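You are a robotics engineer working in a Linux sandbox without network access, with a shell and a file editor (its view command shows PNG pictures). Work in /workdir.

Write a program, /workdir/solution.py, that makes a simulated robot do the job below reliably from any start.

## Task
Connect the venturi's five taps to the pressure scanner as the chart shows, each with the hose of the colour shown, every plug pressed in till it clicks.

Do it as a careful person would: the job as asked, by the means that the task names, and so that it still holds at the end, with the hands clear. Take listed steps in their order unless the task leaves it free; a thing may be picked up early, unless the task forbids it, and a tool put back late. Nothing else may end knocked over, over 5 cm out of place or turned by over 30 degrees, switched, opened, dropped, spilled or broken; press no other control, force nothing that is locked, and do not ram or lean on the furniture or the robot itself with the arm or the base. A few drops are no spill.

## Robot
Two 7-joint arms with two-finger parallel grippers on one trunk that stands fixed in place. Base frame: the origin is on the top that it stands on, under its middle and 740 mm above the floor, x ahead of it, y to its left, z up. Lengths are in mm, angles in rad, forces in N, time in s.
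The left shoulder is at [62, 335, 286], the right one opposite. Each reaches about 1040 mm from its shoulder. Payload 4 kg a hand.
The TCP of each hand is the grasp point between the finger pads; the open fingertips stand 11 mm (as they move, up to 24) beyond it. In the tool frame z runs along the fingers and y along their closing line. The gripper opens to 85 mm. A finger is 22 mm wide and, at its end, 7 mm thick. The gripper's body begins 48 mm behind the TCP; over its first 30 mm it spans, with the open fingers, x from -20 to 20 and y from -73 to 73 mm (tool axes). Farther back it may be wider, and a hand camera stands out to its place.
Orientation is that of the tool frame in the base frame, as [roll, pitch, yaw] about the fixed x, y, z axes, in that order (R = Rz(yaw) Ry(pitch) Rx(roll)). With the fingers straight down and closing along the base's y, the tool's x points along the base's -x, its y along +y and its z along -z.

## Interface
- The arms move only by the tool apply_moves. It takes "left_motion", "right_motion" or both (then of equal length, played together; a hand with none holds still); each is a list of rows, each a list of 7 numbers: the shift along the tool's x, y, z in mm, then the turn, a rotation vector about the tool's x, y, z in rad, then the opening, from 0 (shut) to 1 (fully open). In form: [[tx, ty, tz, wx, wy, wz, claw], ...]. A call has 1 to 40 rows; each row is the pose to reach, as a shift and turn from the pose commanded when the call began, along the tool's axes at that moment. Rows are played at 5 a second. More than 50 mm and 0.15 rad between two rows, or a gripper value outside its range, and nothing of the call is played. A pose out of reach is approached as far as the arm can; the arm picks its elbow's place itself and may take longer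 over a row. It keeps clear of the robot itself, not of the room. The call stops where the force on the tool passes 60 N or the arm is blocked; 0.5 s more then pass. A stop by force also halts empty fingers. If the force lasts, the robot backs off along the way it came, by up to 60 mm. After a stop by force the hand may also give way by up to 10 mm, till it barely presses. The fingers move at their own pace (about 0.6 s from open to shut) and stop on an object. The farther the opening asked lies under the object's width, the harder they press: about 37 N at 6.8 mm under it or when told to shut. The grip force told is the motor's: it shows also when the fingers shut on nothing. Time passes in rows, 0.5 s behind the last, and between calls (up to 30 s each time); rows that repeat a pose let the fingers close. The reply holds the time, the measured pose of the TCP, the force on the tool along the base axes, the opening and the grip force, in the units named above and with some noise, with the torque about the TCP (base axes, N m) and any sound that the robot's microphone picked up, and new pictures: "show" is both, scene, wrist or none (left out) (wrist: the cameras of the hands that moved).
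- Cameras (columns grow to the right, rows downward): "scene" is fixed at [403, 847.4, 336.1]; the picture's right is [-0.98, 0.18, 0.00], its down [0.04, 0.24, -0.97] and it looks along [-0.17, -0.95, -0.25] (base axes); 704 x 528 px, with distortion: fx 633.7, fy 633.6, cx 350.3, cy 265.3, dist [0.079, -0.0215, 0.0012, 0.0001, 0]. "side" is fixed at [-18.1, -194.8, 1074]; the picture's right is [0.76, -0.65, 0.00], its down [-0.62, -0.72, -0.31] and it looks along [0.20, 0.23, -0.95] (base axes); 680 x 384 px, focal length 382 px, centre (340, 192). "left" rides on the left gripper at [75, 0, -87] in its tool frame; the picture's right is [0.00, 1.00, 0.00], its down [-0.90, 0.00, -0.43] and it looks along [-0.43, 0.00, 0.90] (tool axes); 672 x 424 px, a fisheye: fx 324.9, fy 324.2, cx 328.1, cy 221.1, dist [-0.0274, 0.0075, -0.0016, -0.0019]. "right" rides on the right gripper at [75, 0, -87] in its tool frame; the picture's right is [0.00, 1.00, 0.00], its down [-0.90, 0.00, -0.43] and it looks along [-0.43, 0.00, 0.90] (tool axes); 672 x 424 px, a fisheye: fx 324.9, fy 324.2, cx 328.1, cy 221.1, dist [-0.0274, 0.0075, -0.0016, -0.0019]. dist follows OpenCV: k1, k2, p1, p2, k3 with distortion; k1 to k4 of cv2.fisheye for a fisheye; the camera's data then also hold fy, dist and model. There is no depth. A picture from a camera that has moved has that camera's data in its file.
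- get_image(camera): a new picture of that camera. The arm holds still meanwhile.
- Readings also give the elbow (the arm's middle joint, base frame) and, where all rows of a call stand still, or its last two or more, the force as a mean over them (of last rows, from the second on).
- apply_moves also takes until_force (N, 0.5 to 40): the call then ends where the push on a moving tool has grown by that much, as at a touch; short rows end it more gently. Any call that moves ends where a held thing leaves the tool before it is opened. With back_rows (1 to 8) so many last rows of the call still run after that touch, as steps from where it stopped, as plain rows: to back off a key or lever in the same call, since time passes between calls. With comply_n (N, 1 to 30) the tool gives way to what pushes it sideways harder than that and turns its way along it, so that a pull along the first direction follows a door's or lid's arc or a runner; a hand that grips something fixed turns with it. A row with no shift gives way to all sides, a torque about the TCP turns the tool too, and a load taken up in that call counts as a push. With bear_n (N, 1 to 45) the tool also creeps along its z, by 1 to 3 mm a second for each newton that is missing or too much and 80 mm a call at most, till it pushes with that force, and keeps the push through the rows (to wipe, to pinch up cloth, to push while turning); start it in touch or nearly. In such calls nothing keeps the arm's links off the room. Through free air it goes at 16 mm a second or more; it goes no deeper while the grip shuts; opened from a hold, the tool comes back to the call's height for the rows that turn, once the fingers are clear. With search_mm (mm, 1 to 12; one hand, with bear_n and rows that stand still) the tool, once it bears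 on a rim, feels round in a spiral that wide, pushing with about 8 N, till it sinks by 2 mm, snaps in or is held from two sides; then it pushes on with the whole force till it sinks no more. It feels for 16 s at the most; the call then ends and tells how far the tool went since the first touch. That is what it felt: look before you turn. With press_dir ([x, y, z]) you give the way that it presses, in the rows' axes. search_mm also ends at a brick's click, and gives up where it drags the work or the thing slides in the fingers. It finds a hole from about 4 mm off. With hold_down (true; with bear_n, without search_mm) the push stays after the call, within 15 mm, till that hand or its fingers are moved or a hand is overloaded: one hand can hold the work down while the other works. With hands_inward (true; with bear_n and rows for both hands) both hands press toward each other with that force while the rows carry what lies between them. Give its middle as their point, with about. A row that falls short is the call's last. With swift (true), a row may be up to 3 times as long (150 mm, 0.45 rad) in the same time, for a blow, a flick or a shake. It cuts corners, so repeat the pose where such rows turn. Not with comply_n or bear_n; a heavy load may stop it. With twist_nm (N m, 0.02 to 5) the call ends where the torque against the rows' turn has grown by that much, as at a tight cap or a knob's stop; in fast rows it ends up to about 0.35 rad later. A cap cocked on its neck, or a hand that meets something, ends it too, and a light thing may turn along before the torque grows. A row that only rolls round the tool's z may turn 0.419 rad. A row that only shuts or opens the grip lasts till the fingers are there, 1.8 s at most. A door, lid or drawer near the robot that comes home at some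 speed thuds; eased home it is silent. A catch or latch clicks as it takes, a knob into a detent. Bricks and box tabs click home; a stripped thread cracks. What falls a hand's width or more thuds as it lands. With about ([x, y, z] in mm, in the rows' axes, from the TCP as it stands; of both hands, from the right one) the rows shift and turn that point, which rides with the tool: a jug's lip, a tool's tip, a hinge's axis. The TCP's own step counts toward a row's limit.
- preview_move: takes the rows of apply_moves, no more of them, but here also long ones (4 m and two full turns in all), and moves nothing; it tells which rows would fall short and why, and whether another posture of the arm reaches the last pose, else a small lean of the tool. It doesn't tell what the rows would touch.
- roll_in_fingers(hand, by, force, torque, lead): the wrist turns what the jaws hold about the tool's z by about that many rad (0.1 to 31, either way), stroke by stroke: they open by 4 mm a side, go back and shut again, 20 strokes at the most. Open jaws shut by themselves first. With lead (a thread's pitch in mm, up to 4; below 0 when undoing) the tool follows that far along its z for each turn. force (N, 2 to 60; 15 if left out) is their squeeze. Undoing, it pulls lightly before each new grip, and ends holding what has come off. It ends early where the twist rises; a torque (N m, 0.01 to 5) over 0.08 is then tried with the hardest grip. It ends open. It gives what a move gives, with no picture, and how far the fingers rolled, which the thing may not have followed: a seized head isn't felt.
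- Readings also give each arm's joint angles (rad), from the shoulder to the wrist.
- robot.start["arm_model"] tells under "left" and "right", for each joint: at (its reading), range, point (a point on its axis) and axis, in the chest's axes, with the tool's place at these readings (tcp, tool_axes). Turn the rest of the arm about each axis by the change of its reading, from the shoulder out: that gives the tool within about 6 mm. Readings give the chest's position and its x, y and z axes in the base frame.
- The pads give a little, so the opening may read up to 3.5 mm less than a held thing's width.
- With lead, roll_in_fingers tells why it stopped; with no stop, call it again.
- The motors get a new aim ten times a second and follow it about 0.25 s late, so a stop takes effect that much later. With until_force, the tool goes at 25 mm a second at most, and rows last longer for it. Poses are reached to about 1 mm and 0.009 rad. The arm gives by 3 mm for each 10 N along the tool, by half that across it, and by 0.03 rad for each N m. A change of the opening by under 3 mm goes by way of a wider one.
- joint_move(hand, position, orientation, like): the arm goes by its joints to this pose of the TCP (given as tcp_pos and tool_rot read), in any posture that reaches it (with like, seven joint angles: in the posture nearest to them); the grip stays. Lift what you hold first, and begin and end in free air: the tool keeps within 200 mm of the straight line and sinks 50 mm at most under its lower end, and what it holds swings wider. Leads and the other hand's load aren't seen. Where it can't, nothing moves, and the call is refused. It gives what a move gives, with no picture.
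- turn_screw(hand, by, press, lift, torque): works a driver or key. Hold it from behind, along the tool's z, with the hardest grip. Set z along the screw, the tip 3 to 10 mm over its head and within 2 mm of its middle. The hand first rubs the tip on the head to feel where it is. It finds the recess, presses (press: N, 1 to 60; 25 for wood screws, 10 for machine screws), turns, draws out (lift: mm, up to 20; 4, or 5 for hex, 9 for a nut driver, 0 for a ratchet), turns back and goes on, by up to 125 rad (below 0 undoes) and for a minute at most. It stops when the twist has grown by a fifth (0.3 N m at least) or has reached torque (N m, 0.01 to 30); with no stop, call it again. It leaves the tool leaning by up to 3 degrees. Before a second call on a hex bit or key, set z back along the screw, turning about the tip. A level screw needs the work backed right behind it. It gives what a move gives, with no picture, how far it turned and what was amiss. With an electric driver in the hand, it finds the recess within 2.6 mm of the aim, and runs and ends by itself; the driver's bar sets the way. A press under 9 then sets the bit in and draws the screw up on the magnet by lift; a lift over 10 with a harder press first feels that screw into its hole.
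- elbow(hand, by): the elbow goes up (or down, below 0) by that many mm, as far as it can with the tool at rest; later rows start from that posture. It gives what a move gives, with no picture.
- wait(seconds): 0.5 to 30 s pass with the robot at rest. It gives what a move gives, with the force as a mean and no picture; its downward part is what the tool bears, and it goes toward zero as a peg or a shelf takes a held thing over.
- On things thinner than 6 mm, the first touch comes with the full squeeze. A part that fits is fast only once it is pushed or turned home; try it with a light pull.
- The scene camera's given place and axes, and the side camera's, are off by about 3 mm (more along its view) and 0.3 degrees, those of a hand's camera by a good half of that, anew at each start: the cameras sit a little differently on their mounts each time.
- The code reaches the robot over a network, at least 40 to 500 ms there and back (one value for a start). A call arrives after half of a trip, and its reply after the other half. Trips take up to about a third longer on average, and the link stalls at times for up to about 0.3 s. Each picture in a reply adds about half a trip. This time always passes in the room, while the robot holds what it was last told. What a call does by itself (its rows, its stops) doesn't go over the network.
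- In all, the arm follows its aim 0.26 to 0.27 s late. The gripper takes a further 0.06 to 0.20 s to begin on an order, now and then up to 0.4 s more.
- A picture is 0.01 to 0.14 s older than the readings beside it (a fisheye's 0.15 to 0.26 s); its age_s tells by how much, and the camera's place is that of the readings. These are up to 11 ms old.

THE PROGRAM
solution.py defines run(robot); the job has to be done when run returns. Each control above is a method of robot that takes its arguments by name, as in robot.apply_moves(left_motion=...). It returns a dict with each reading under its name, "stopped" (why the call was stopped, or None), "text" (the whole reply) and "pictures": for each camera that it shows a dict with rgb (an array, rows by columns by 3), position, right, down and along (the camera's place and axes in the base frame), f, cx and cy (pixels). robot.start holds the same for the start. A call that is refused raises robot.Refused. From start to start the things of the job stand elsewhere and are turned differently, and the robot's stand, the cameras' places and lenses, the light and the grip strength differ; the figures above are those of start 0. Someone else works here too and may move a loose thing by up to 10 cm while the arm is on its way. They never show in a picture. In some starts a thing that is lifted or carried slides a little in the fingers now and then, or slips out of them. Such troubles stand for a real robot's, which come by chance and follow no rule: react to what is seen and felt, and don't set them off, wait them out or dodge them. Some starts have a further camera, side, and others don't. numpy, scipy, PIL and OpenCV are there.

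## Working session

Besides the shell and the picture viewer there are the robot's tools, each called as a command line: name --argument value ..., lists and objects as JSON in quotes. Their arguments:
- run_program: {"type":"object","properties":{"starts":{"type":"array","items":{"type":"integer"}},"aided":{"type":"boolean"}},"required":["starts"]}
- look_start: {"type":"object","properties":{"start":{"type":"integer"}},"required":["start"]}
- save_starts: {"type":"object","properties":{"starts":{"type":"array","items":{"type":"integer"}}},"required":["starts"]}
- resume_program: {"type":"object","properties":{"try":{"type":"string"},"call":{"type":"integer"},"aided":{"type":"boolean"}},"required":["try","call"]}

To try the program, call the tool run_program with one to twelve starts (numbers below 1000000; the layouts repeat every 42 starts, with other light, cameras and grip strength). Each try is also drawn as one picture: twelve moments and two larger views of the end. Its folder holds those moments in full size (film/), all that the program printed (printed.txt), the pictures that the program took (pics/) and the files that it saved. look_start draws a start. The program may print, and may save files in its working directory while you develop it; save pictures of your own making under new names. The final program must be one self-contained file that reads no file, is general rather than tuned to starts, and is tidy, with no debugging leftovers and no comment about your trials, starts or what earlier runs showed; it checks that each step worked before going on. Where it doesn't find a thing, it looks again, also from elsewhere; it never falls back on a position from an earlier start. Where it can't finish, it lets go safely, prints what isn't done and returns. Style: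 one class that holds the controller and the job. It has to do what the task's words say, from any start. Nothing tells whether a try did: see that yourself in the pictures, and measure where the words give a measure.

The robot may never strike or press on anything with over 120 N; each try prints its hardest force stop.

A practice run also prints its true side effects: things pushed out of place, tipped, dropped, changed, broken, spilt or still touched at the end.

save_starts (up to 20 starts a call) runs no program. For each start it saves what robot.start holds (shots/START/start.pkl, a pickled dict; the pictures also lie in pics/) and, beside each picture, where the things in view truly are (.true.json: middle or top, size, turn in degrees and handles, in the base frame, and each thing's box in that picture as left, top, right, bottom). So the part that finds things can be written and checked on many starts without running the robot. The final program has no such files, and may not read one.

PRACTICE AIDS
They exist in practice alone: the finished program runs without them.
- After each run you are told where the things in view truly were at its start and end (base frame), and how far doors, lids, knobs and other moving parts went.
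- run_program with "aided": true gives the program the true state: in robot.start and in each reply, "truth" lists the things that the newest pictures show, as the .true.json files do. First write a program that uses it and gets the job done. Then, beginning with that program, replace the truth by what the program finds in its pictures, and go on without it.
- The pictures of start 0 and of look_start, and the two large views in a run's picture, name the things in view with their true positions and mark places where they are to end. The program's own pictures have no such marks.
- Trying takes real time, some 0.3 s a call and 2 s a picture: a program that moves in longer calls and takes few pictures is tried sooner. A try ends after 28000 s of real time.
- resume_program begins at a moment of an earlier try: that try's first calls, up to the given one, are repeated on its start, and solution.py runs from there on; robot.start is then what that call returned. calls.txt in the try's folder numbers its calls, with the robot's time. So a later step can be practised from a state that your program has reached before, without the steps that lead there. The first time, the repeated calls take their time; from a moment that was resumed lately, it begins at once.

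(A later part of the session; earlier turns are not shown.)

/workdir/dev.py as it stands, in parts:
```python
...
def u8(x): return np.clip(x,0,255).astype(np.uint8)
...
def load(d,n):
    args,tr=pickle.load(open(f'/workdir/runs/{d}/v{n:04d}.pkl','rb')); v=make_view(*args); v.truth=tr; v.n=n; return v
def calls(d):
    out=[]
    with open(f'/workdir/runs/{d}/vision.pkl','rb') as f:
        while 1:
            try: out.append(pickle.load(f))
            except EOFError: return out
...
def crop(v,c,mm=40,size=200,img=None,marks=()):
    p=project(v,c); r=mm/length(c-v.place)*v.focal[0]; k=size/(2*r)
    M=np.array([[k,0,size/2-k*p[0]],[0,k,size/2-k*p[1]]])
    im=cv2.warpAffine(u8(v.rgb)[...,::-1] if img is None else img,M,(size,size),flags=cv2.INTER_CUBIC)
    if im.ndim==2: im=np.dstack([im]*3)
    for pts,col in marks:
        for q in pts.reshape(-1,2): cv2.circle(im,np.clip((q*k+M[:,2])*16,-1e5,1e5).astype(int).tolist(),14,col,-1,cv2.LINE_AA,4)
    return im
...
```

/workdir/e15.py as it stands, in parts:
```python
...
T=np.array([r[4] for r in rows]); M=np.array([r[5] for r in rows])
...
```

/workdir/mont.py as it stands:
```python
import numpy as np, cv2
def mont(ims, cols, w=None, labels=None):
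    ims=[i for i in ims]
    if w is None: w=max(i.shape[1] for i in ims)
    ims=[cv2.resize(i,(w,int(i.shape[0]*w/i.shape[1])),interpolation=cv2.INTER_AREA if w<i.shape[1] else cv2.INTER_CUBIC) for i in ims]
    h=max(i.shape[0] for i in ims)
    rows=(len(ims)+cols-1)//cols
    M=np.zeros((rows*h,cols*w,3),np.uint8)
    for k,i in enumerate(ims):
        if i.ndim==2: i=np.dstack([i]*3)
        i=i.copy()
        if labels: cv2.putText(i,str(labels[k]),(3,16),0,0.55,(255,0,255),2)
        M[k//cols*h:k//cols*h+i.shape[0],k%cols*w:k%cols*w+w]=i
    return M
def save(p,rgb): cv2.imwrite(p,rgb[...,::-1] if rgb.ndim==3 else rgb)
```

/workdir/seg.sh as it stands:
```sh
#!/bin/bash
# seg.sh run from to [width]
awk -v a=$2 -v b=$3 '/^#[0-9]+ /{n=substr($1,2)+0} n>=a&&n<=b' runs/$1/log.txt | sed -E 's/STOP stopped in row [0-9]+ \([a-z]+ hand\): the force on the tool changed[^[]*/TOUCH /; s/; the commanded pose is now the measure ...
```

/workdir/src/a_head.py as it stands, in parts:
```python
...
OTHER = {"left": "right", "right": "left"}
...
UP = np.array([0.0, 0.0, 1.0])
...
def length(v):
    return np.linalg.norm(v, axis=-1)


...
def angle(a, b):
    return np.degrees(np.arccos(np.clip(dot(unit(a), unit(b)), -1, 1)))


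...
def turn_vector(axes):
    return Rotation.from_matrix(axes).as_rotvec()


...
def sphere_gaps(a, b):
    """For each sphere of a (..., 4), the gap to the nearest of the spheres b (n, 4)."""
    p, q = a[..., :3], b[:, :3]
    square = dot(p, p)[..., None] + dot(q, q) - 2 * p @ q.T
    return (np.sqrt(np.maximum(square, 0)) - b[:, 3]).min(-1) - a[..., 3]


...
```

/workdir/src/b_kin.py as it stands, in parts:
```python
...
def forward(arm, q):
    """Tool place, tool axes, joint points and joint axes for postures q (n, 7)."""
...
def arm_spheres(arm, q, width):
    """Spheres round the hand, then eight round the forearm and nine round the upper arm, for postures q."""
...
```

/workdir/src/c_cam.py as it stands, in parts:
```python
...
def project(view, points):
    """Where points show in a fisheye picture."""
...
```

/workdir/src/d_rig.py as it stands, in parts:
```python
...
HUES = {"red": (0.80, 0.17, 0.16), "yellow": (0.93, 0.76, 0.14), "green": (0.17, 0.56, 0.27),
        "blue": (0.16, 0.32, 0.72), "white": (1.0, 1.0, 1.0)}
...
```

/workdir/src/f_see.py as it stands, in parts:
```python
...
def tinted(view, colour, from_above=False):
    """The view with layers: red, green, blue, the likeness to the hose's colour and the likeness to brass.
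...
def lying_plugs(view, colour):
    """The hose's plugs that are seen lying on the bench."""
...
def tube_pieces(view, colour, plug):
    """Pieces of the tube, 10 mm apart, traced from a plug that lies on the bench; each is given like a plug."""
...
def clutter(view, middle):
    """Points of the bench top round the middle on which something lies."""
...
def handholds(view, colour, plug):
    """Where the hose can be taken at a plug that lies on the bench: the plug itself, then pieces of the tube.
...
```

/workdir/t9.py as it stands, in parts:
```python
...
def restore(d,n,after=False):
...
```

```bash
cd /workdir && cat > st8.py <<'EOF'
from t9 import *
import glob,re
j,m=restore('018_start7',10); A=[];Rf=[]
for d in sorted(glob.glob('runs/01[578]_start*')):
    log=open(d+'/log.txt').read(); prev=None
    js={int(n):{'l':'left','r':'right'}[h] for n,h in re.findall(r'#(\d+) \S+ joint (.)',log)}
    with open(f'{d}/state.pkl','rb') as f:
        while 1:
            try: k,s,r=pickle.load(f)
            except EOFError: break
            if k in js and prev: h=js[k]; A.append((h,np.array(prev[h+'_joint angles']),np.array(r[h+'_joint angles']),np.array(r[OTHER[h]+'_joint angles']),bool(s['held'][h])))
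            prev=r
    for a,b,c,h in re.findall(r'REFUSED[^\[]*(\[.*?\]) (\[.*?\]) (\[.*?\]) (\w+)',log): Rf.append((h,np.array(eval(a)),np.array(eval(b)),np.array(eval(c)),d[5:]))
def feat(h,a,b,c,x):
    arm=j.arms[h]; q=np.linspace(a,b,21); p,R,pts,dirs=forward(arm,q)
    other=np.vstack([arm_spheres(j.arms[OTHER[h]],c[None],85)[0],j.arms[OTHER[h]].column])
    return np.r_[p[0],p[-1],p[:,2].min(),sphere_gaps(arm_spheres(arm,q,16),other).min(),np.degrees(length(turn_vector(R[0].T@R[-1]))),angle(R[:,:,2],-UP)[[0,-1]],angle(R[:,:,2],-UP).max(),angle(R@R[0].T@UP,UP).max(),angle(R@R[0].T@UP,UP)[-1]].round().astype(int)
print(len(A),'accepted; crossing:')
for r in A:
    if r[1][5]*r[2][5]<0 and r[4]: print(r[0][0],r[1][5].round(2),r[2][5].round(2),feat(*r),r[4])
print('empty crossing',sum(r[1][5]*r[2][5]<0 and not r[4] for r in A))
print('refused'); seen=set()
for r in Rf:
    k=tuple(r[2].round(2))
    if k not in seen: print(r[0][0],r[1][5].round(2),r[2][5].round(2),feat(*r),r[4])
    seen.add(k)
pickle.dump((A,Rf),open('tmp/jm.pkl','wb'))
EOF
python3 st8.py | sed -E 's/ +/ /g'
```

```text
4298 accepted; crossing:
l -0.25 0.25 [ 481 -284 406 429 -356 450 406 104 22 65 69 70 6 5] True
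l -0.25 0.26 [ 401 -275 427 300 -317 448 427 69 30 67 67 68 24 24] True
r -0.33 0.26 [ 526 -43 458 593 -157 420 420 473 29 69 60 69 12 12] True
l -0.26 0.26 [ 398 -277 425 296 -320 447 425 66 30 67 67 68 24 24] True
l -0.27 0.25 [ 410 -270 427 295 -316 445 427 72 30 67 67 68 21 21] True
r 0.25 -0.37 [480 44 436 537 -33 381 381 395 28 66 54 66 12 12] True
l -0.25 0.35 [ 381 -353 454 284 -381 452 452 34 29 72 66 72 15 15] True
l -0.26 0.25 [ 397 -276 424 293 -318 445 424 69 30 67 67 68 25 25] True
l -0.36 0.25 [ 377 -291 413 273 -371 439 413 51 33 66 66 67 2 2] True
empty crossing 35
refused
r 1.07 1.94 [ 318 -131 251 132 -416 371 251 -9 29 18 19 19 24 24] 015_start0
l -0.71 0.25 [ 430 -187 377 389 -280 471 377 147 42 57 69 69 34 34] 015_start10
l -0.25 0.61 [ 481 -284 406 380 -351 392 392 99 39 65 65 67 27 27] 015_start10
l -0.25 0.72 [ 481 -284 406 385 -345 418 406 82 37 65 56 70 10 10] 015_start10
l -1.01 -0.27 [306 -37 223 611 11 460 223 -51 50 19 65 65 48 48] 015_start12
l 1.74 1.75 [252 -5 610 245 -25 537 537 269 75 37 21 37 26 26] 015_start13
l -0.25 0.46 [ 401 -275 427 281 -306 442 427 66 41 67 62 69 36 36] 015_start15
l 1.71 1.69 [373 77 547 299 14 538 538 305 9 19 19 21 9 9] 015_start15
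l 1.71 1.69 [373 77 547 298 14 540 540 305 9 19 19 21 9 9] 015_start15
l 1.79 1.76 [282 10 636 407 15 589 589 305 15 30 30 35 14 14] 015_start15
r -0.33 0.58 [ 526 -43 458 613 -177 423 423 473 44 69 50 69 18 18] 015_start2
r -0.33 0.25 [ 526 -43 458 618 -138 457 457 473 37 69 62 70 15 15] 015_start2
r -0.33 0.86 [ 526 -43 458 500 -247 336 336 473 56 69 26 69 43 43] 015_start2
l -0.26 0.46 [ 398 -277 425 279 -307 438 425 65 41 67 62 69 37 37] 017_start15
l -0.27 0.35 [ 410 -270 427 309 -314 458 427 64 37 67 66 70 32 32] 017_start17
l -0.27 0.25 [ 410 -270 427 316 -317 457 427 67 31 67 67 69 26 26] 017_start17
l -0.27 0.36 [ 410 -270 427 310 -313 456 427 65 37 67 65 70 32 32] 017_start17
r 0.35 -0.63 [539 22 452 522 -17 436 436 379 43 65 55 69 18 18] 017_start18
r 0.35 -0.25 [539 22 452 605 -19 455 452 442 26 65 65 67 6 6] 017_start18
r 0.35 -0.64 [539 22 452 554 13 419 419 394 42 65 53 68 21 21] 017_start18
l -0.55 0.25 [ 394 -265 377 303 -367 423 377 61 45 61 66 67 37 37] 017_start25
l -0.55 0.25 [ 394 -265 377 250 -382 436 377 55 43 61 67 68 26 26] 017_start25
l -0.55 0.56 [ 394 -265 377 278 -357 433 377 37 49 61 59 70 32 32] 017_start25
l -0.26 0.46 [ 397 -276 424 279 -306 438 424 66 41 67 62 69 37 37] 018_start57
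r 1.79 1.42 [ 169 -312 304 163 -53 349 304 271 59 48 0 48 48 48] 018_start65
l -0.36 0.31 [ 377 -291 413 279 -370 447 413 48 36 66 65 69 26 26] 018_start7
l -0.36 0.25 [ 377 -291 413 269 -368 440 413 52 33 66 66 68 22 22] 018_start7
l -0.36 0.66 [ 377 -291 413 270 -332 414 413 48 46 66 54 69 37 37] 018_start7
l -0.36 0.25 [ 377 -291 413 253 -365 432 413 56 34 66 65 67 21 21] 018_start7
l -0.36 0.32 [ 377 -291 413 278 -369 444 413 48 36 66 65 69 25 25] 018_start7
l -0.36 0.58 [ 377 -291 413 291 -355 396 396 39 60 66 54 68 26 26] 018_start7
l -0.36 0.31 [ 377 -291 413 271 -395 449 413 36 34 66 66 69 4 0] 018_start7
l -0.36 0.68 [ 377 -291 413 281 -370 433 413 36 44 66 56 70 10 10] 018_start7
```

```bash
cd /workdir && ./seg.sh 018_start44 243 285 230 | grep -v -e joint -e wait; echo; ./seg.sh 018_start57 244 283 230 | grep -v -e joint -e wait; cat > q.py <<'EOF'
from dev import *
ims=[];lab=[]
for d,a0,a1 in (('018_start7',225,246),('018_start44',243,285),('018_start57',244,283)):
    for name,a,r in calls(d):
        if name in('lying_plugs','plug_near') and a0<=a[0][1]<=a1:
            n=a[0][1]; v=load(d,n)
            for p in (r if name=='lying_plugs' else [r or a[2]]):
                nb=clutter(v,p.centre-40*p.axis)
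                ims.append(crop(v,p.centre,60,210,marks=[(project(v,nb[::5]),(0,0,255))])); lab.append(f'{d[9:]}:{n} {handholds(v,a[1],p)[0].cost:.1f} {p.score if r else 0:.2f}')
cv2.imwrite('tmp/a.png',mont(ims,6,None,lab))
EOF
python3 q.py
```

```text
 = lying_plugs [{centre=[398.67 -40.48 7.94] axis=[ 0.98 -0.2 -0. ] score=0.73} {centre=[200.24 20.6 7.95] axis=[-0.93 0.36 -0.01] score=0.69}] 
 = plan_pick {hold={centre=[398.67 -40.48 7.94] axis=[ 0.98 -0.2 -0. ] index=0 cost=0.02 opening=40.00} hand=left grip={centre=[-0.63 0. 25.05] axis=[0.67 0. 0.74]} lean=[0. 0. 1.] costs=[1.08 2.58 1.67 1.72 1.87]} 
 = plug_near {centre=[398.85 -40.95 7.42] axis=[ 0.98 -0.2 -0. ] score=0.87} 
#253 538s apply l [381. -37. 84.9] F[-1. -0. 0.] w85.1 
 = plug_near {centre=[399.25 -40.95 6.97] axis=[ 0.98 -0.2 0.01] score=0.83} 
Setback: the hose no longer lies free where it was seen
>> withdraw []
#255 542s apply l [381.8 -37.6 250.2] F[ 0. -1. -0.] w85.1 
>> pick [green]
 = lying_plugs [{centre=[399.15 -40.9 7.94] axis=[ 0.98 -0.21 -0. ] score=0.77} {centre=[200.5 20.4 7.96] axis=[-0.93 0.36 -0.01] score=0.69}] 
 = plan_pick {hold={centre=[399.15 -40.9 7.94] axis=[ 0.98 -0.21 -0. ] index=0 cost=4.00 opening=40.00} hand=left grip={centre=[-0.63 0. 25.05] axis=[0.67 0. 0.74]} lean=[0. 0. 1.] costs=[5.11 6.59 5.79 5.84 6. ]} 
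 = plug_near {centre=[398.81 -41.03 7.4 ] axis=[ 0.98 -0.2 -0. ] score=0.86} 
#266 565s apply l [380.1 -37. 85.5] F[-0. 0. -0.] w85.1 
 = plug_near {centre=[398.64 -41.04 7.14] axis=[ 0.98 -0.2 0.01] score=0.90} 
#268 567s apply l [379.8 -37.4 49. ] F[1. 1. 1.] w24.7 
#269 570s apply l [380.6 -37.5 24.4] F[-0. 0. 1.] w24.7 {'until_force': 8} 
#270 571s apply l [380.6 -37.5 24.3] F[-0. -1. 1.] w16.1 
 = held_plug {centre=[-0.87 0.29 25.78] axis=[0.69 0.01 0.73] score=0.87} 
#272 576s apply l [381.3 -37.3 303.8] F[ 0. 1. -1.] w16.1 
>> take_other_end [green left]
 = held_plug {centre=[-0.33 0.23 24.84] axis=[0.67 0.01 0.74] score=0.89} 
 = plan_meeting {cost=1.55 socket={left:[374.98 320.04 48.61] right:[255. 210.02 50.26]} lean={left:75.00 right:195.00} yaw=144.00 spot=[300. -40. 180.]} 
 = hanging_plug {centre=[294.78 -97.82 175.51] axis=[ 0.02 -0.16 -0.99] score=0.74} 
 = hanging_plug {centre=[294.26 -96.9 175.67] axis=[ 0.02 -0.16 -0.99] score=0.74} 
#283 602s apply l [400.5 17.2 353.3] F[ 0. -0. 0.] w16.1 
 = hanging_plug {centre=[297.64 -30.12 180.16] axis=[ 0.05 -0.19 -0.98] score=0.71} 
 = hanging_plug {centre=[298.29 -31.93 179.66] axis=[ 0.06 -0.2 -0.98] score=0.70} 

 = lying_plugs [{centre=[309.54 -51.83 7.93] axis=[ 0.95 -0.32 -0.01] score=0.76} {centre=[95.89 6.04 7.95] axis=[-0.98 0.18 -0.01] score=0.70}] 
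 = plan_pick {hold={centre=[309.54 -51.83 7.93] axis=[ 0.95 -0.32 -0.01] index=0 cost=0.00 opening=40.00} hand=right grip={centre=[-0.63 0. 25.05] axis=[0.67 0. 0.74]} lean=[0. 0. 1.] costs=[1.51 1.45 3.39]} 
 = plug_near {centre=[310.14 -51.71 7.33] axis=[ 0.94 -0.33 -0.01] score=0.86} 
#255 597s apply r [291.8 -45. 84. ] F[-1. 0. 1.] w85.1 
 = plug_near {centre=[310.23 -51.9 6.88] axis=[ 0.94 -0.33 0.01] score=0.87} 
Setback: the hose no longer lies free where it was seen
>> withdraw []
#257 601s apply r [292.7 -46.9 251.3] F[-0. 1. 0.] w85.1 
>> pick [green]
 = lying_plugs [{centre=[310.04 -51.97 7.92] axis=[ 0.94 -0.33 -0.01] score=0.76} {centre=[95.54 6.26 7.96] axis=[-0.98 0.19 -0.01] score=0.65}] 
 = plan_pick {hold={centre=[95.54 6.26 7.96] axis=[-0.98 0.19 -0.01] index=0 cost=0.48 opening=40.00} hand=right grip={centre=[ 0.84 0. 25.02] axis=[0.75 0. 0.66]} lean=[0. 0. 1.] costs=[5.59 3.92 3.93 6.39 4.53 4.54 6.09]} 
 = plug_near {centre=[95.9 5.86 7.28] axis=[-0.98 0.18 -0.01] score=0.84} 
#267 624s apply r [113.3 2.6 85.6] F[ 0. -0. 0.] w85.1 
 = plug_near {centre=[95.95 6.17 7.17] axis=[-0.98 0.18 0. ] score=0.86} 
#269 626s apply r [112.7 3. 50.3] F[ 1. -0. 0.] w40.4 
#270 629s apply r [112.5 3.6 25.3] F[ 0. -1. 0.] w40.4 {'until_force': 8} 
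#271 631s apply r [112.6 3.6 25.4] F[ 0. -1. 1.] w16.2 
 = held_plug {centre=[ 0.98 0. 24.67] axis=[0.77 0. 0.64] score=0.89} 
#273 636s apply r [113. 4.6 305.3] F[ 1. -0. -0.] w16.2 
>> take_other_end [green right]
 = held_plug {centre=[ 1.29 0.01 24.08] axis=[0.75 0. 0.66] score=0.91} 
 = plan_meeting {cost=0.58 socket={right:[205.18 210.03 50.06] left:[325.25 319.9 48.34]} lean={right:195.00 left:75.00} yaw=72.00 spot=[400. -90. 180.]} 
 = hanging_plug {centre=[ 436.82 -129.59 172.74] axis=[ 0.09 -0.11 -0.99] score=0.78} 
 = hanging_plug {centre=[ 436.78 -129.68 172.52] axis=[ 0.09 -0.12 -0.99] score=0.78} 
#281 653s apply r [ 285.9 -105.9 359.8] F[ 0. 0. -0.] w16.2 
 = hanging_plug {centre=[397.93 -79.63 182.63] axis=[ 0.08 -0.2 -0.98] score=0.72} 
 = hanging_plug {centre=[397.81 -80.89 182.29] axis=[ 0.08 -0.2 -0.98] score=0.70} 
```

View /workdir/tmp/a.png

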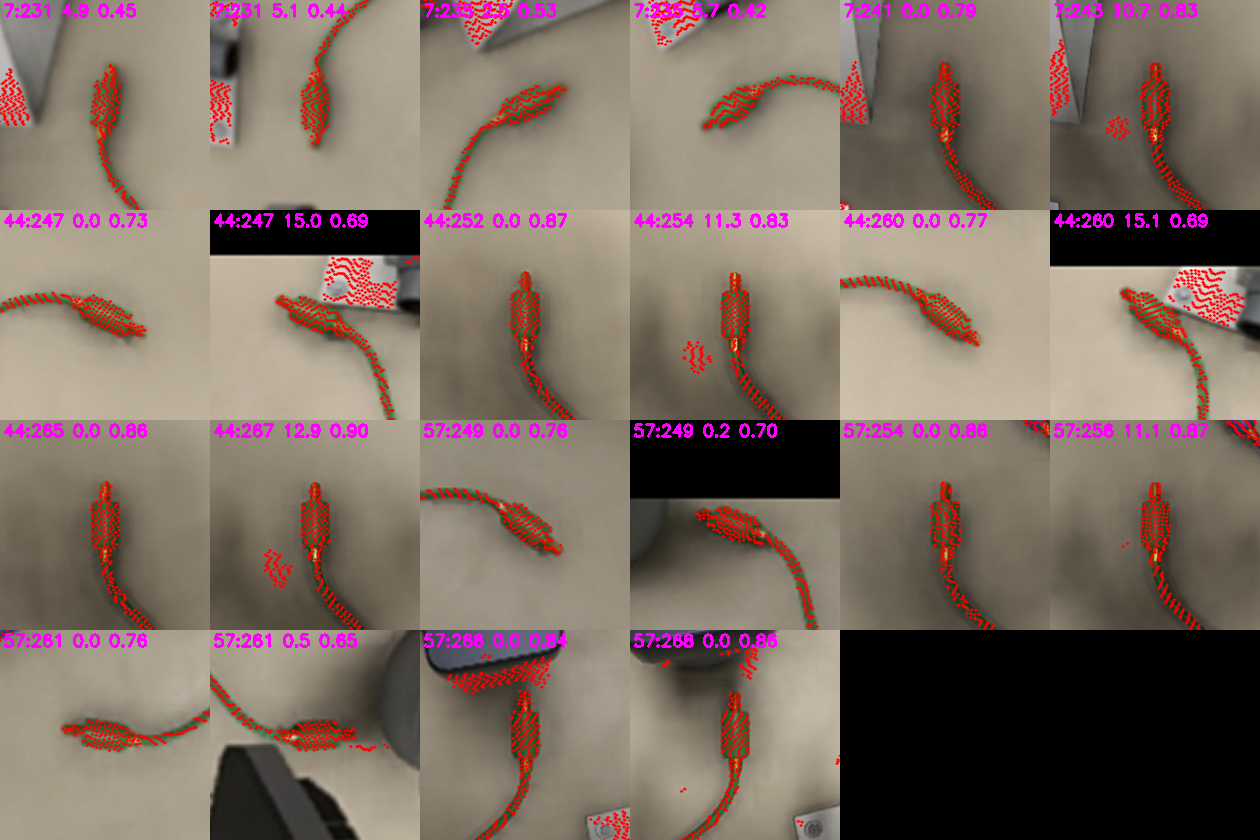

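```bash
cd /workdir && cat > st9.py <<'EOF'
from dev import *
import collections
for d in sorted(glob.glob('runs/01[578]_start*')):
    d=d[5:]; S=collections.defaultdict(list)
    for name,a,r in calls(d):
        if name=='lying_plugs': S['L'+a[1][0]].append(r[0].score if r else 0)
        elif name in('plug_near','hanging_plug','held_plug'): S[{'plug_near':'N','hanging_plug':'H','held_plug':'G'}[name]+a[1][0]].append(r.score if r else 0)
    print(d,' '.join(f'{k}={np.median(v):.2f}/{min(v):.2f}' for k,v in sorted(S.items()) if np.median(v)<(0.55 if k[1]=='w' else 0.63)))
v=load('018_start7',231); ps=lying_plugs(v,'green'); t=tinted(v,'green')
cv2.imwrite('tmp/a.png',mont([x for p in ps for x in (crop(v,p.centre,40,210),crop(v,p.centre,40,210,img=u8(255*t.layers[...,3])),crop(v,p.centre,40,210,img=u8(255*t.layers[...,4])))],6))
EOF
python3 st9.py
```

```text
015_start0 Lg=0.60/0.60 Ny=0.63/0.57
015_start10 
015_start11 
015_start12 
015_start13 
015_start14 
015_start15 
015_start2 
015_start3 
015_start4 
015_start5 
015_start6 
017_start0 Lg=0.62/0.62
017_start15 
017_start16 
017_start17 
017_start18 
017_start19 
017_start20 
017_start21 
017_start22 
017_start23 
017_start24 Lg=0.60/0.60
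017_start25 
018_start1 
018_start26 Hg=0.59/0.56 Lg=0.56/0.56
018_start27 Hg=0.63/0.58
018_start42 
018_start44 
018_start54 Lg=0.56/0.47
018_start57 
018_start65 
018_start66 
018_start7 Lg=0.50/0.45
018_start8 
018_start9 
```

View /workdir/tmp/a.png

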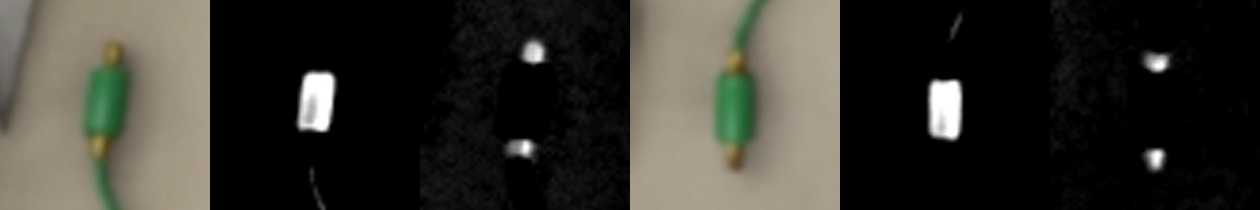

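```bash
cd /workdir && cat > e16.py <<'EOF'
from dev import *
import dev,collections
HS=[(0.17,0.56,0.27),(0.23,0.56,0.27),(0.27,0.56,0.28),(0.31,0.56,0.31)]
R=collections.defaultdict(list)
for d in sorted(glob.glob('runs/01[78]_start*')):
    d=d[5:]; k=0
    for name,a,r in calls(d):
        if name in('lying_plugs','plug_near','hanging_plug','held_plug') and a[1]=='green':
            k+=1
            if name!='lying_plugs' and k%3: continue
            v=load(d,a[0][1]); row=[]
            for h in HS:
                HUES['green']=h; x=getattr(dev,name)(v,*a[1:])
                if name=='lying_plugs':
                    row.append([x[0].score if x else 0,x[1].score if len(x)>1 else 0,min(length(x[0].centre-p.centre) for p in r) if x and r else 0,len(tube_pieces(v,'green',x[0])) if x else 0])
                else: row.append([x.score if x else 0,length(x.centre-r.centre) if x and r else 0,angle(x.axis,r.axis) if x and r else 0])
            R[name].append(row)
for n,v in R.items():
    v=np.array(v); print(n,len(v)); print(np.c_[v.min(0),np.median(v,0),v.max(0)])
EOF
time python3 e16.py
```

```text
lying_plugs 35
[[0.45 0.   0.   0.   0.73 0.63 0.   5.   0.87 0.82 0.   5.  ]
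 [0.62 0.   0.02 0.   0.84 0.74 0.05 5.   0.9  0.86 0.38 5.  ]
 [0.7  0.   0.03 0.   0.84 0.79 0.08 5.   0.91 0.86 0.46 5.  ]
 [0.74 0.   0.04 1.   0.87 0.83 0.08 5.   0.92 0.88 0.39 5.  ]]
plug_near 25
[[0.75 0.   0.   0.86 0.   0.   0.91 0.   0.  ]
 [0.84 0.21 0.02 0.92 0.36 0.06 0.96 0.5  0.19]
 [0.81 0.34 0.04 0.92 0.53 0.11 0.96 0.79 0.24]
 [0.84 0.37 0.02 0.93 0.57 0.13 0.97 0.89 0.24]]
hanging_plug 65
[[ 0.59  0.    0.    0.73  0.    0.    0.91  0.    0.  ]
 [ 0.71  0.07  0.12  0.84  2.15  0.78  0.95  6.51  1.7 ]
 [ 0.76  0.05  0.13  0.87  3.14  1.09  0.94 10.62  2.74]
 [ 0.78  0.32  0.12  0.88  3.73  1.32  0.96 12.12  3.12]]
held_plug 29
[[0.61 0.   0.   0.71 0.   0.   0.95 0.   0.  ]
 [0.69 0.03 0.02 0.81 0.38 0.34 0.92 0.94 0.58]
 [0.65 0.18 0.07 0.83 0.69 0.58 0.93 1.33 1.08]
 [0.68 0.33 0.13 0.87 0.9  0.66 0.94 1.48 1.41]]
real	2m14.785s
user	2m35.201s
sys	0m5.303s
```

```bash
cd /workdir && ./seg.sh 018_start42 209 222 200; echo; ./seg.sh 018_start54 108 128 170 | grep -v wait; echo; ./seg.sh 018_start66 192 208 220;  cat e14.py
```

```text
#209 430s apply l [ 328.5 -142.9 190.1] F[-0. 0. 0.] w15.8 
 = held_plug {centre=[ 4.98 -0.04 21.12] axis=[0.61 0. 0.8 ] score=0.78} 
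>> plug_in [yellow]
>> let_go [right]
#211 432s apply l [ 328.2 -143.7 299.9] F[ 0. -0. -1.] w15.8 r [ 407.6 -241.4 330.3] F[ 0. -1. 0.] w16.3 
#212 434s apply r [ 407.6 -241.3 330.6] F[-0. 0. -0.] w85.3 
#213 436s apply r [ 437.7 -281.6 382.3] F[-0. 0. 0.] w85.3 
>> take_other_end [yellow left]
 = held_plug {centre=[ 5.04 -0.03 21.05] axis=[0.6 0. 0.8] score=0.78} 
 = plan_meeting {cost=4.73 socket={left:[324.94 154.93 47.94] right:[205.15 265.23 49.76]} lean={left:285.00 right:240.00} yaw=168.00 spot=[300. -40. 180.]} 
#215 441s joint r [ 329.6 -511.2 379.8] F[-1. 0. 1.] w85.3 q[-0.44 0.02 0.17 1.6 -0.01 1.52 2.18] 
#216 445s joint l [ 286.7 -145.9 305.8] F[-0. 0. -1.] w15.8 q[ 0.75 0.48 -0.13 1.36 -0.46 1.28 -0.57] 
#217 448s joint l [ 329.2 -130. 347. ] F[ 0. -1. -0.] w15.8 q[ 0.98 0.55 -0.13 0.98 0.07 1.61 0.18] 
Setback: no clear way for the right arm
>> withdraw []
#218 479s apply l [ 328.5 -130.8 380.4] F[-0. 0. -2.] w15.8 
>> take_other_end [yellow left]
 = held_plug {centre=[ 3.54 -0.15 23.44] axis=[0.62 0. 0.79] score=0.76} 
 = plan_meeting {cost=4.74 socket={left:[324.94 154.93 47.94] right:[205.15 265.23 49.76]} lean={left:285.00 right:240.00} yaw=168.00 spot=[300. -40. 180.]} 
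#220 483s joint l [ 329.5 -130.5 347.3] F[-0. -1. -0.] w15.8 q[ 0.97 0.56 -0.13 0.98 0.07 1.61 0.18] 
#221 489s joint r [ 303. -339.7 395.4] F[ 0. -1. 1.] w85.3 q[ 0.37 -0.31 0.1 1.85 0.24 1.45 2.44] 
#222 492s joint r [ 249.5 -256.6 394.9] F[-0. -1. -0.] w85.3 q[ 1.16 -0.64 0. 2.11 0.5 1.39 2.7 ] 

#108 248s apply l [377.4 -68.2 305.1] F[ 1. -0. -0.] w16.1 
>> take_other_end [white left]
 = held_plug {centre=[-1.02 -0.09 25. ] axis=[0.69 0.01 0.73] score=0.57} 
 = plan_meeting {cost=2.22 socket={left:[325.11 209.87 48.69] right:[205.02 99.99 50.36]} lean={left:315.00 right:180.00} yaw=144.00 spot=[ 330. -140. 180.]} 
#110 252s joint l [ 410.9 -105.4 397.7] F[ 1. 0. -1.] w16.1 q[ 0.4 0.54 -1.33 1.6 1.37 1.43 -1.64] 
#111 255s joint l [418.4 -26. 292.4] F[-0. -1. -1.] w16.1 q[ 0.71 0.59 -0.53 1.23 0.61 1.57 -1.41] 
#112 259s joint l [ 417.2 -101.7 349.5] F[ 1. 0. -1.] w16.1 q[ 0.98 0.63 0.25 0.84 -0.14 1.68 -1.22] 
#113 264s joint r [ 302.5 -333.7 329.6] F[-0. 1. 0.] w85.3 q[ 0.39 -0.08 0.03 1.92 0.29 1.46 0.54] 
#114 267s joint r [ 257.7 -244.9 304.1] F[ 0. -0. -1.] w85.3 q[ 1.36 -0.19 0.04 2.24 0.6 1.39 0.99] 
#115 269s joint r [222.9 -94.1 270.2] F[ 0. 0. -0.] w85.3 q[ 1.51 0.2 -0.02 1.97 0.53 1.38 0.78] 
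#116 270s joint r [235.7 -71.6 231.7] F[0. 0. 0.] w85.3 q[ 1.48 0.31 -0.01 1.97 0.56 1.28 0.74] 
 = hanging_plug {centre=[ 344.77 -195.36 174.49] axis=[ 0.14 -0.12 -0.98] score=0.64} 
 = hanging_plug {centre=[ 345.04 -195.78 174.44] axis=[ 0.14 -0.12 -0.98] score=0.66} 
#120 276s apply l [401.9 -44.7 355.7] F[ 0. -0. 0.] w16.1 
 = hanging_plug {centre=[ 324.42 -130.42 181.66] axis=[ 0.17 -0.14 -0.98] score=0.71} 
 = hanging_plug {centre=[ 325.43 -131.54 181.35] axis=[ 0.18 -0.14 -0.97] score=0.71} 
#124 280s apply r [278.9 -98.4 212.2] F[0. 0. 0.] w85.3 
 = hanging_plug {centre=[ 324.2 -130.81 181.94] axis=[ 0.18 -0.14 -0.97] score=0.61} 
#126 282s apply r [ 314.5 -124.9 198.9] F[-0. 0. 0.] w85.3 
 = hanging_plug None 
Setback: the hanging plug was not found
>> withdraw []
#128 285s apply l [401.9 -44.9 379.3] F[-0. 1. 0.] w16.1 r [ 315. -124.1 250. ] F[ 0. -0. 0.] w85.3 
>> take_other_end [white left]
 = held_plug {centre=[-0.93 -0.13 24.27] axis=[0.71 0.01 0.71] score=0.69} 
 = plan_meeting {cost=2.48 socket={left:[325.11 209.87 48.69] right:[205.02 99.99 50.36]} lean={left:315.00 right:180.00} yaw=144.00 spot=[ 240. -110. 180.]} 

#193 435s apply r [312.2 -58.6 199.1] F[-0. -2. -1.] w85.2 
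#194 437s apply r [312.2 -58.6 199. ] F[ 0. -0. 1.] w16.0 
 = held_plug {centre=[ 4.79 0.07 19.8 ] axis=[0.61 0.02 0.79] score=0.77} 
>> plug_in [yellow]
 = plan_carry {left:240.00 right:285.00} 
#196 443s apply l [196.5 248.2 195. ] F[ 0. -0. 1.] w16.1 r [328. 146.8 196.9] F[-1. 1. 0.] w16.0 
#197 445s apply l [197.3 250.8 109. ] F[ 0. -0. -0.] w16.1 r [327.3 147. 110. ] F[-0. 1. 0.] w16.0 
>> press_in [yellow right]
 = held_plug {centre=[ 4.4 0.03 20.63] axis=[0.61 0.01 0.8 ] score=0.81} 
#199 447s apply r [327.9 147. 95.2] F[-1. 0. 0.] w16.0 
#200 450s apply r [327.2 146.5 85.1] F[-1. 1. 0.] w16.0 {'until_force': 6} TOUCH 
 = height_of 4.69 
 = height_of 4.69 
#201 455s apply r [327.2 146.6 79.6] F[-2. 2. 0.] w16.0 {'until_force': 15} TOUCH ['heard: snap']
 = press_in True 
>> press_in [yellow left]
 = held_plug {centre=[ 1.76 0.35 24.46] axis=[ 0.82 -0.04 0.57] score=0.80} 
 = press_in False 
#203 458s apply l [198.1 250.9 195.6] F[ 1. -1. -1.] w16.1 r [329.3 146.8 196.6] F[-1. 1. 0.] w16.0 ['heard: pop']
#204 464s apply l [195.8 -72.5 367.4] F[-0. 1. -0.] w16.1 r [312.2 -58.8 201.7] F[-1. 1. -1.] w16.0 
>> let_go [left]
#205 466s apply l [168.3 -78.1 329.2] F[-0. -0. 0.] w16.1 r [311.2 -57.6 301.5] F[ 0. -1. -0.] w16.0 
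#206 468s apply l [168.5 -78.1 329.2] F[-1. 1. -0.] w85.2 
#207 470s apply l [117.3 -83.5 380.8] F[ 0. -1. 0.] w85.2 
Setback: the plug in the left hand did not click
>> withdraw []
#208 471s apply r [312.7 -55.6 381. ] F[ 0. 1. -0.] w16.0 
>> take_other_end [yellow right]
 = held_plug {centre=[ 4.27 0.01 20.55] axis=[0.62 0.01 0.78] score=0.70} 
 = plan_meeting {cost=5.16 socket={right:[204.97 265. 50.04] left:[325.1 155.11 48.36]} lean={right:240.00 left:315.00} yaw=48.00 spot=[300. -40. 180.]} 
# e14.py run:from-to ... : hanging/held fits vs truth
from dev import *
ims=[];labs=[]
for spec in sys.argv[1:]:
    d,r=spec.split(':'); lo,hi=map(int,r.split('-'))
    for name,a,r in calls(d):
        if name in('hanging_plug','held_plug') and lo<=a[0][1]<=hi:
            v=load(d,a[0][1]); h=v.tools[OTHER[v.hand]][0]
            ts=sorted([np.array(t['centre'])+6*UP for t in tplugs(v,a[1])],key=lambda c:-length(c-h))
            if r and name=='held_plug': r=Record(**vars(out_of_tool(r,v.tools[v.hand])),score=r.score)
            print(d,v.n,name[:4],r and (r.centre.round(),r.axis,round(float(r.score),2)),'true',ts[:1],'tcp',v.tools[v.hand][0].round())
            im=u8(v.rgb)[...,::-1].copy()
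            if r:
                for q in outline(v,r.centre[None],r.axis[None])[0][0]: cv2.circle(im,(q*16).astype(int).tolist(),10,(255,0,255),-1,cv2.LINE_AA,4)
            ims.append(im[104:,130:530]); labs.append(v.n)
cv2.imwrite('tmp/a.png',mont(ims,5,280,labs))
```

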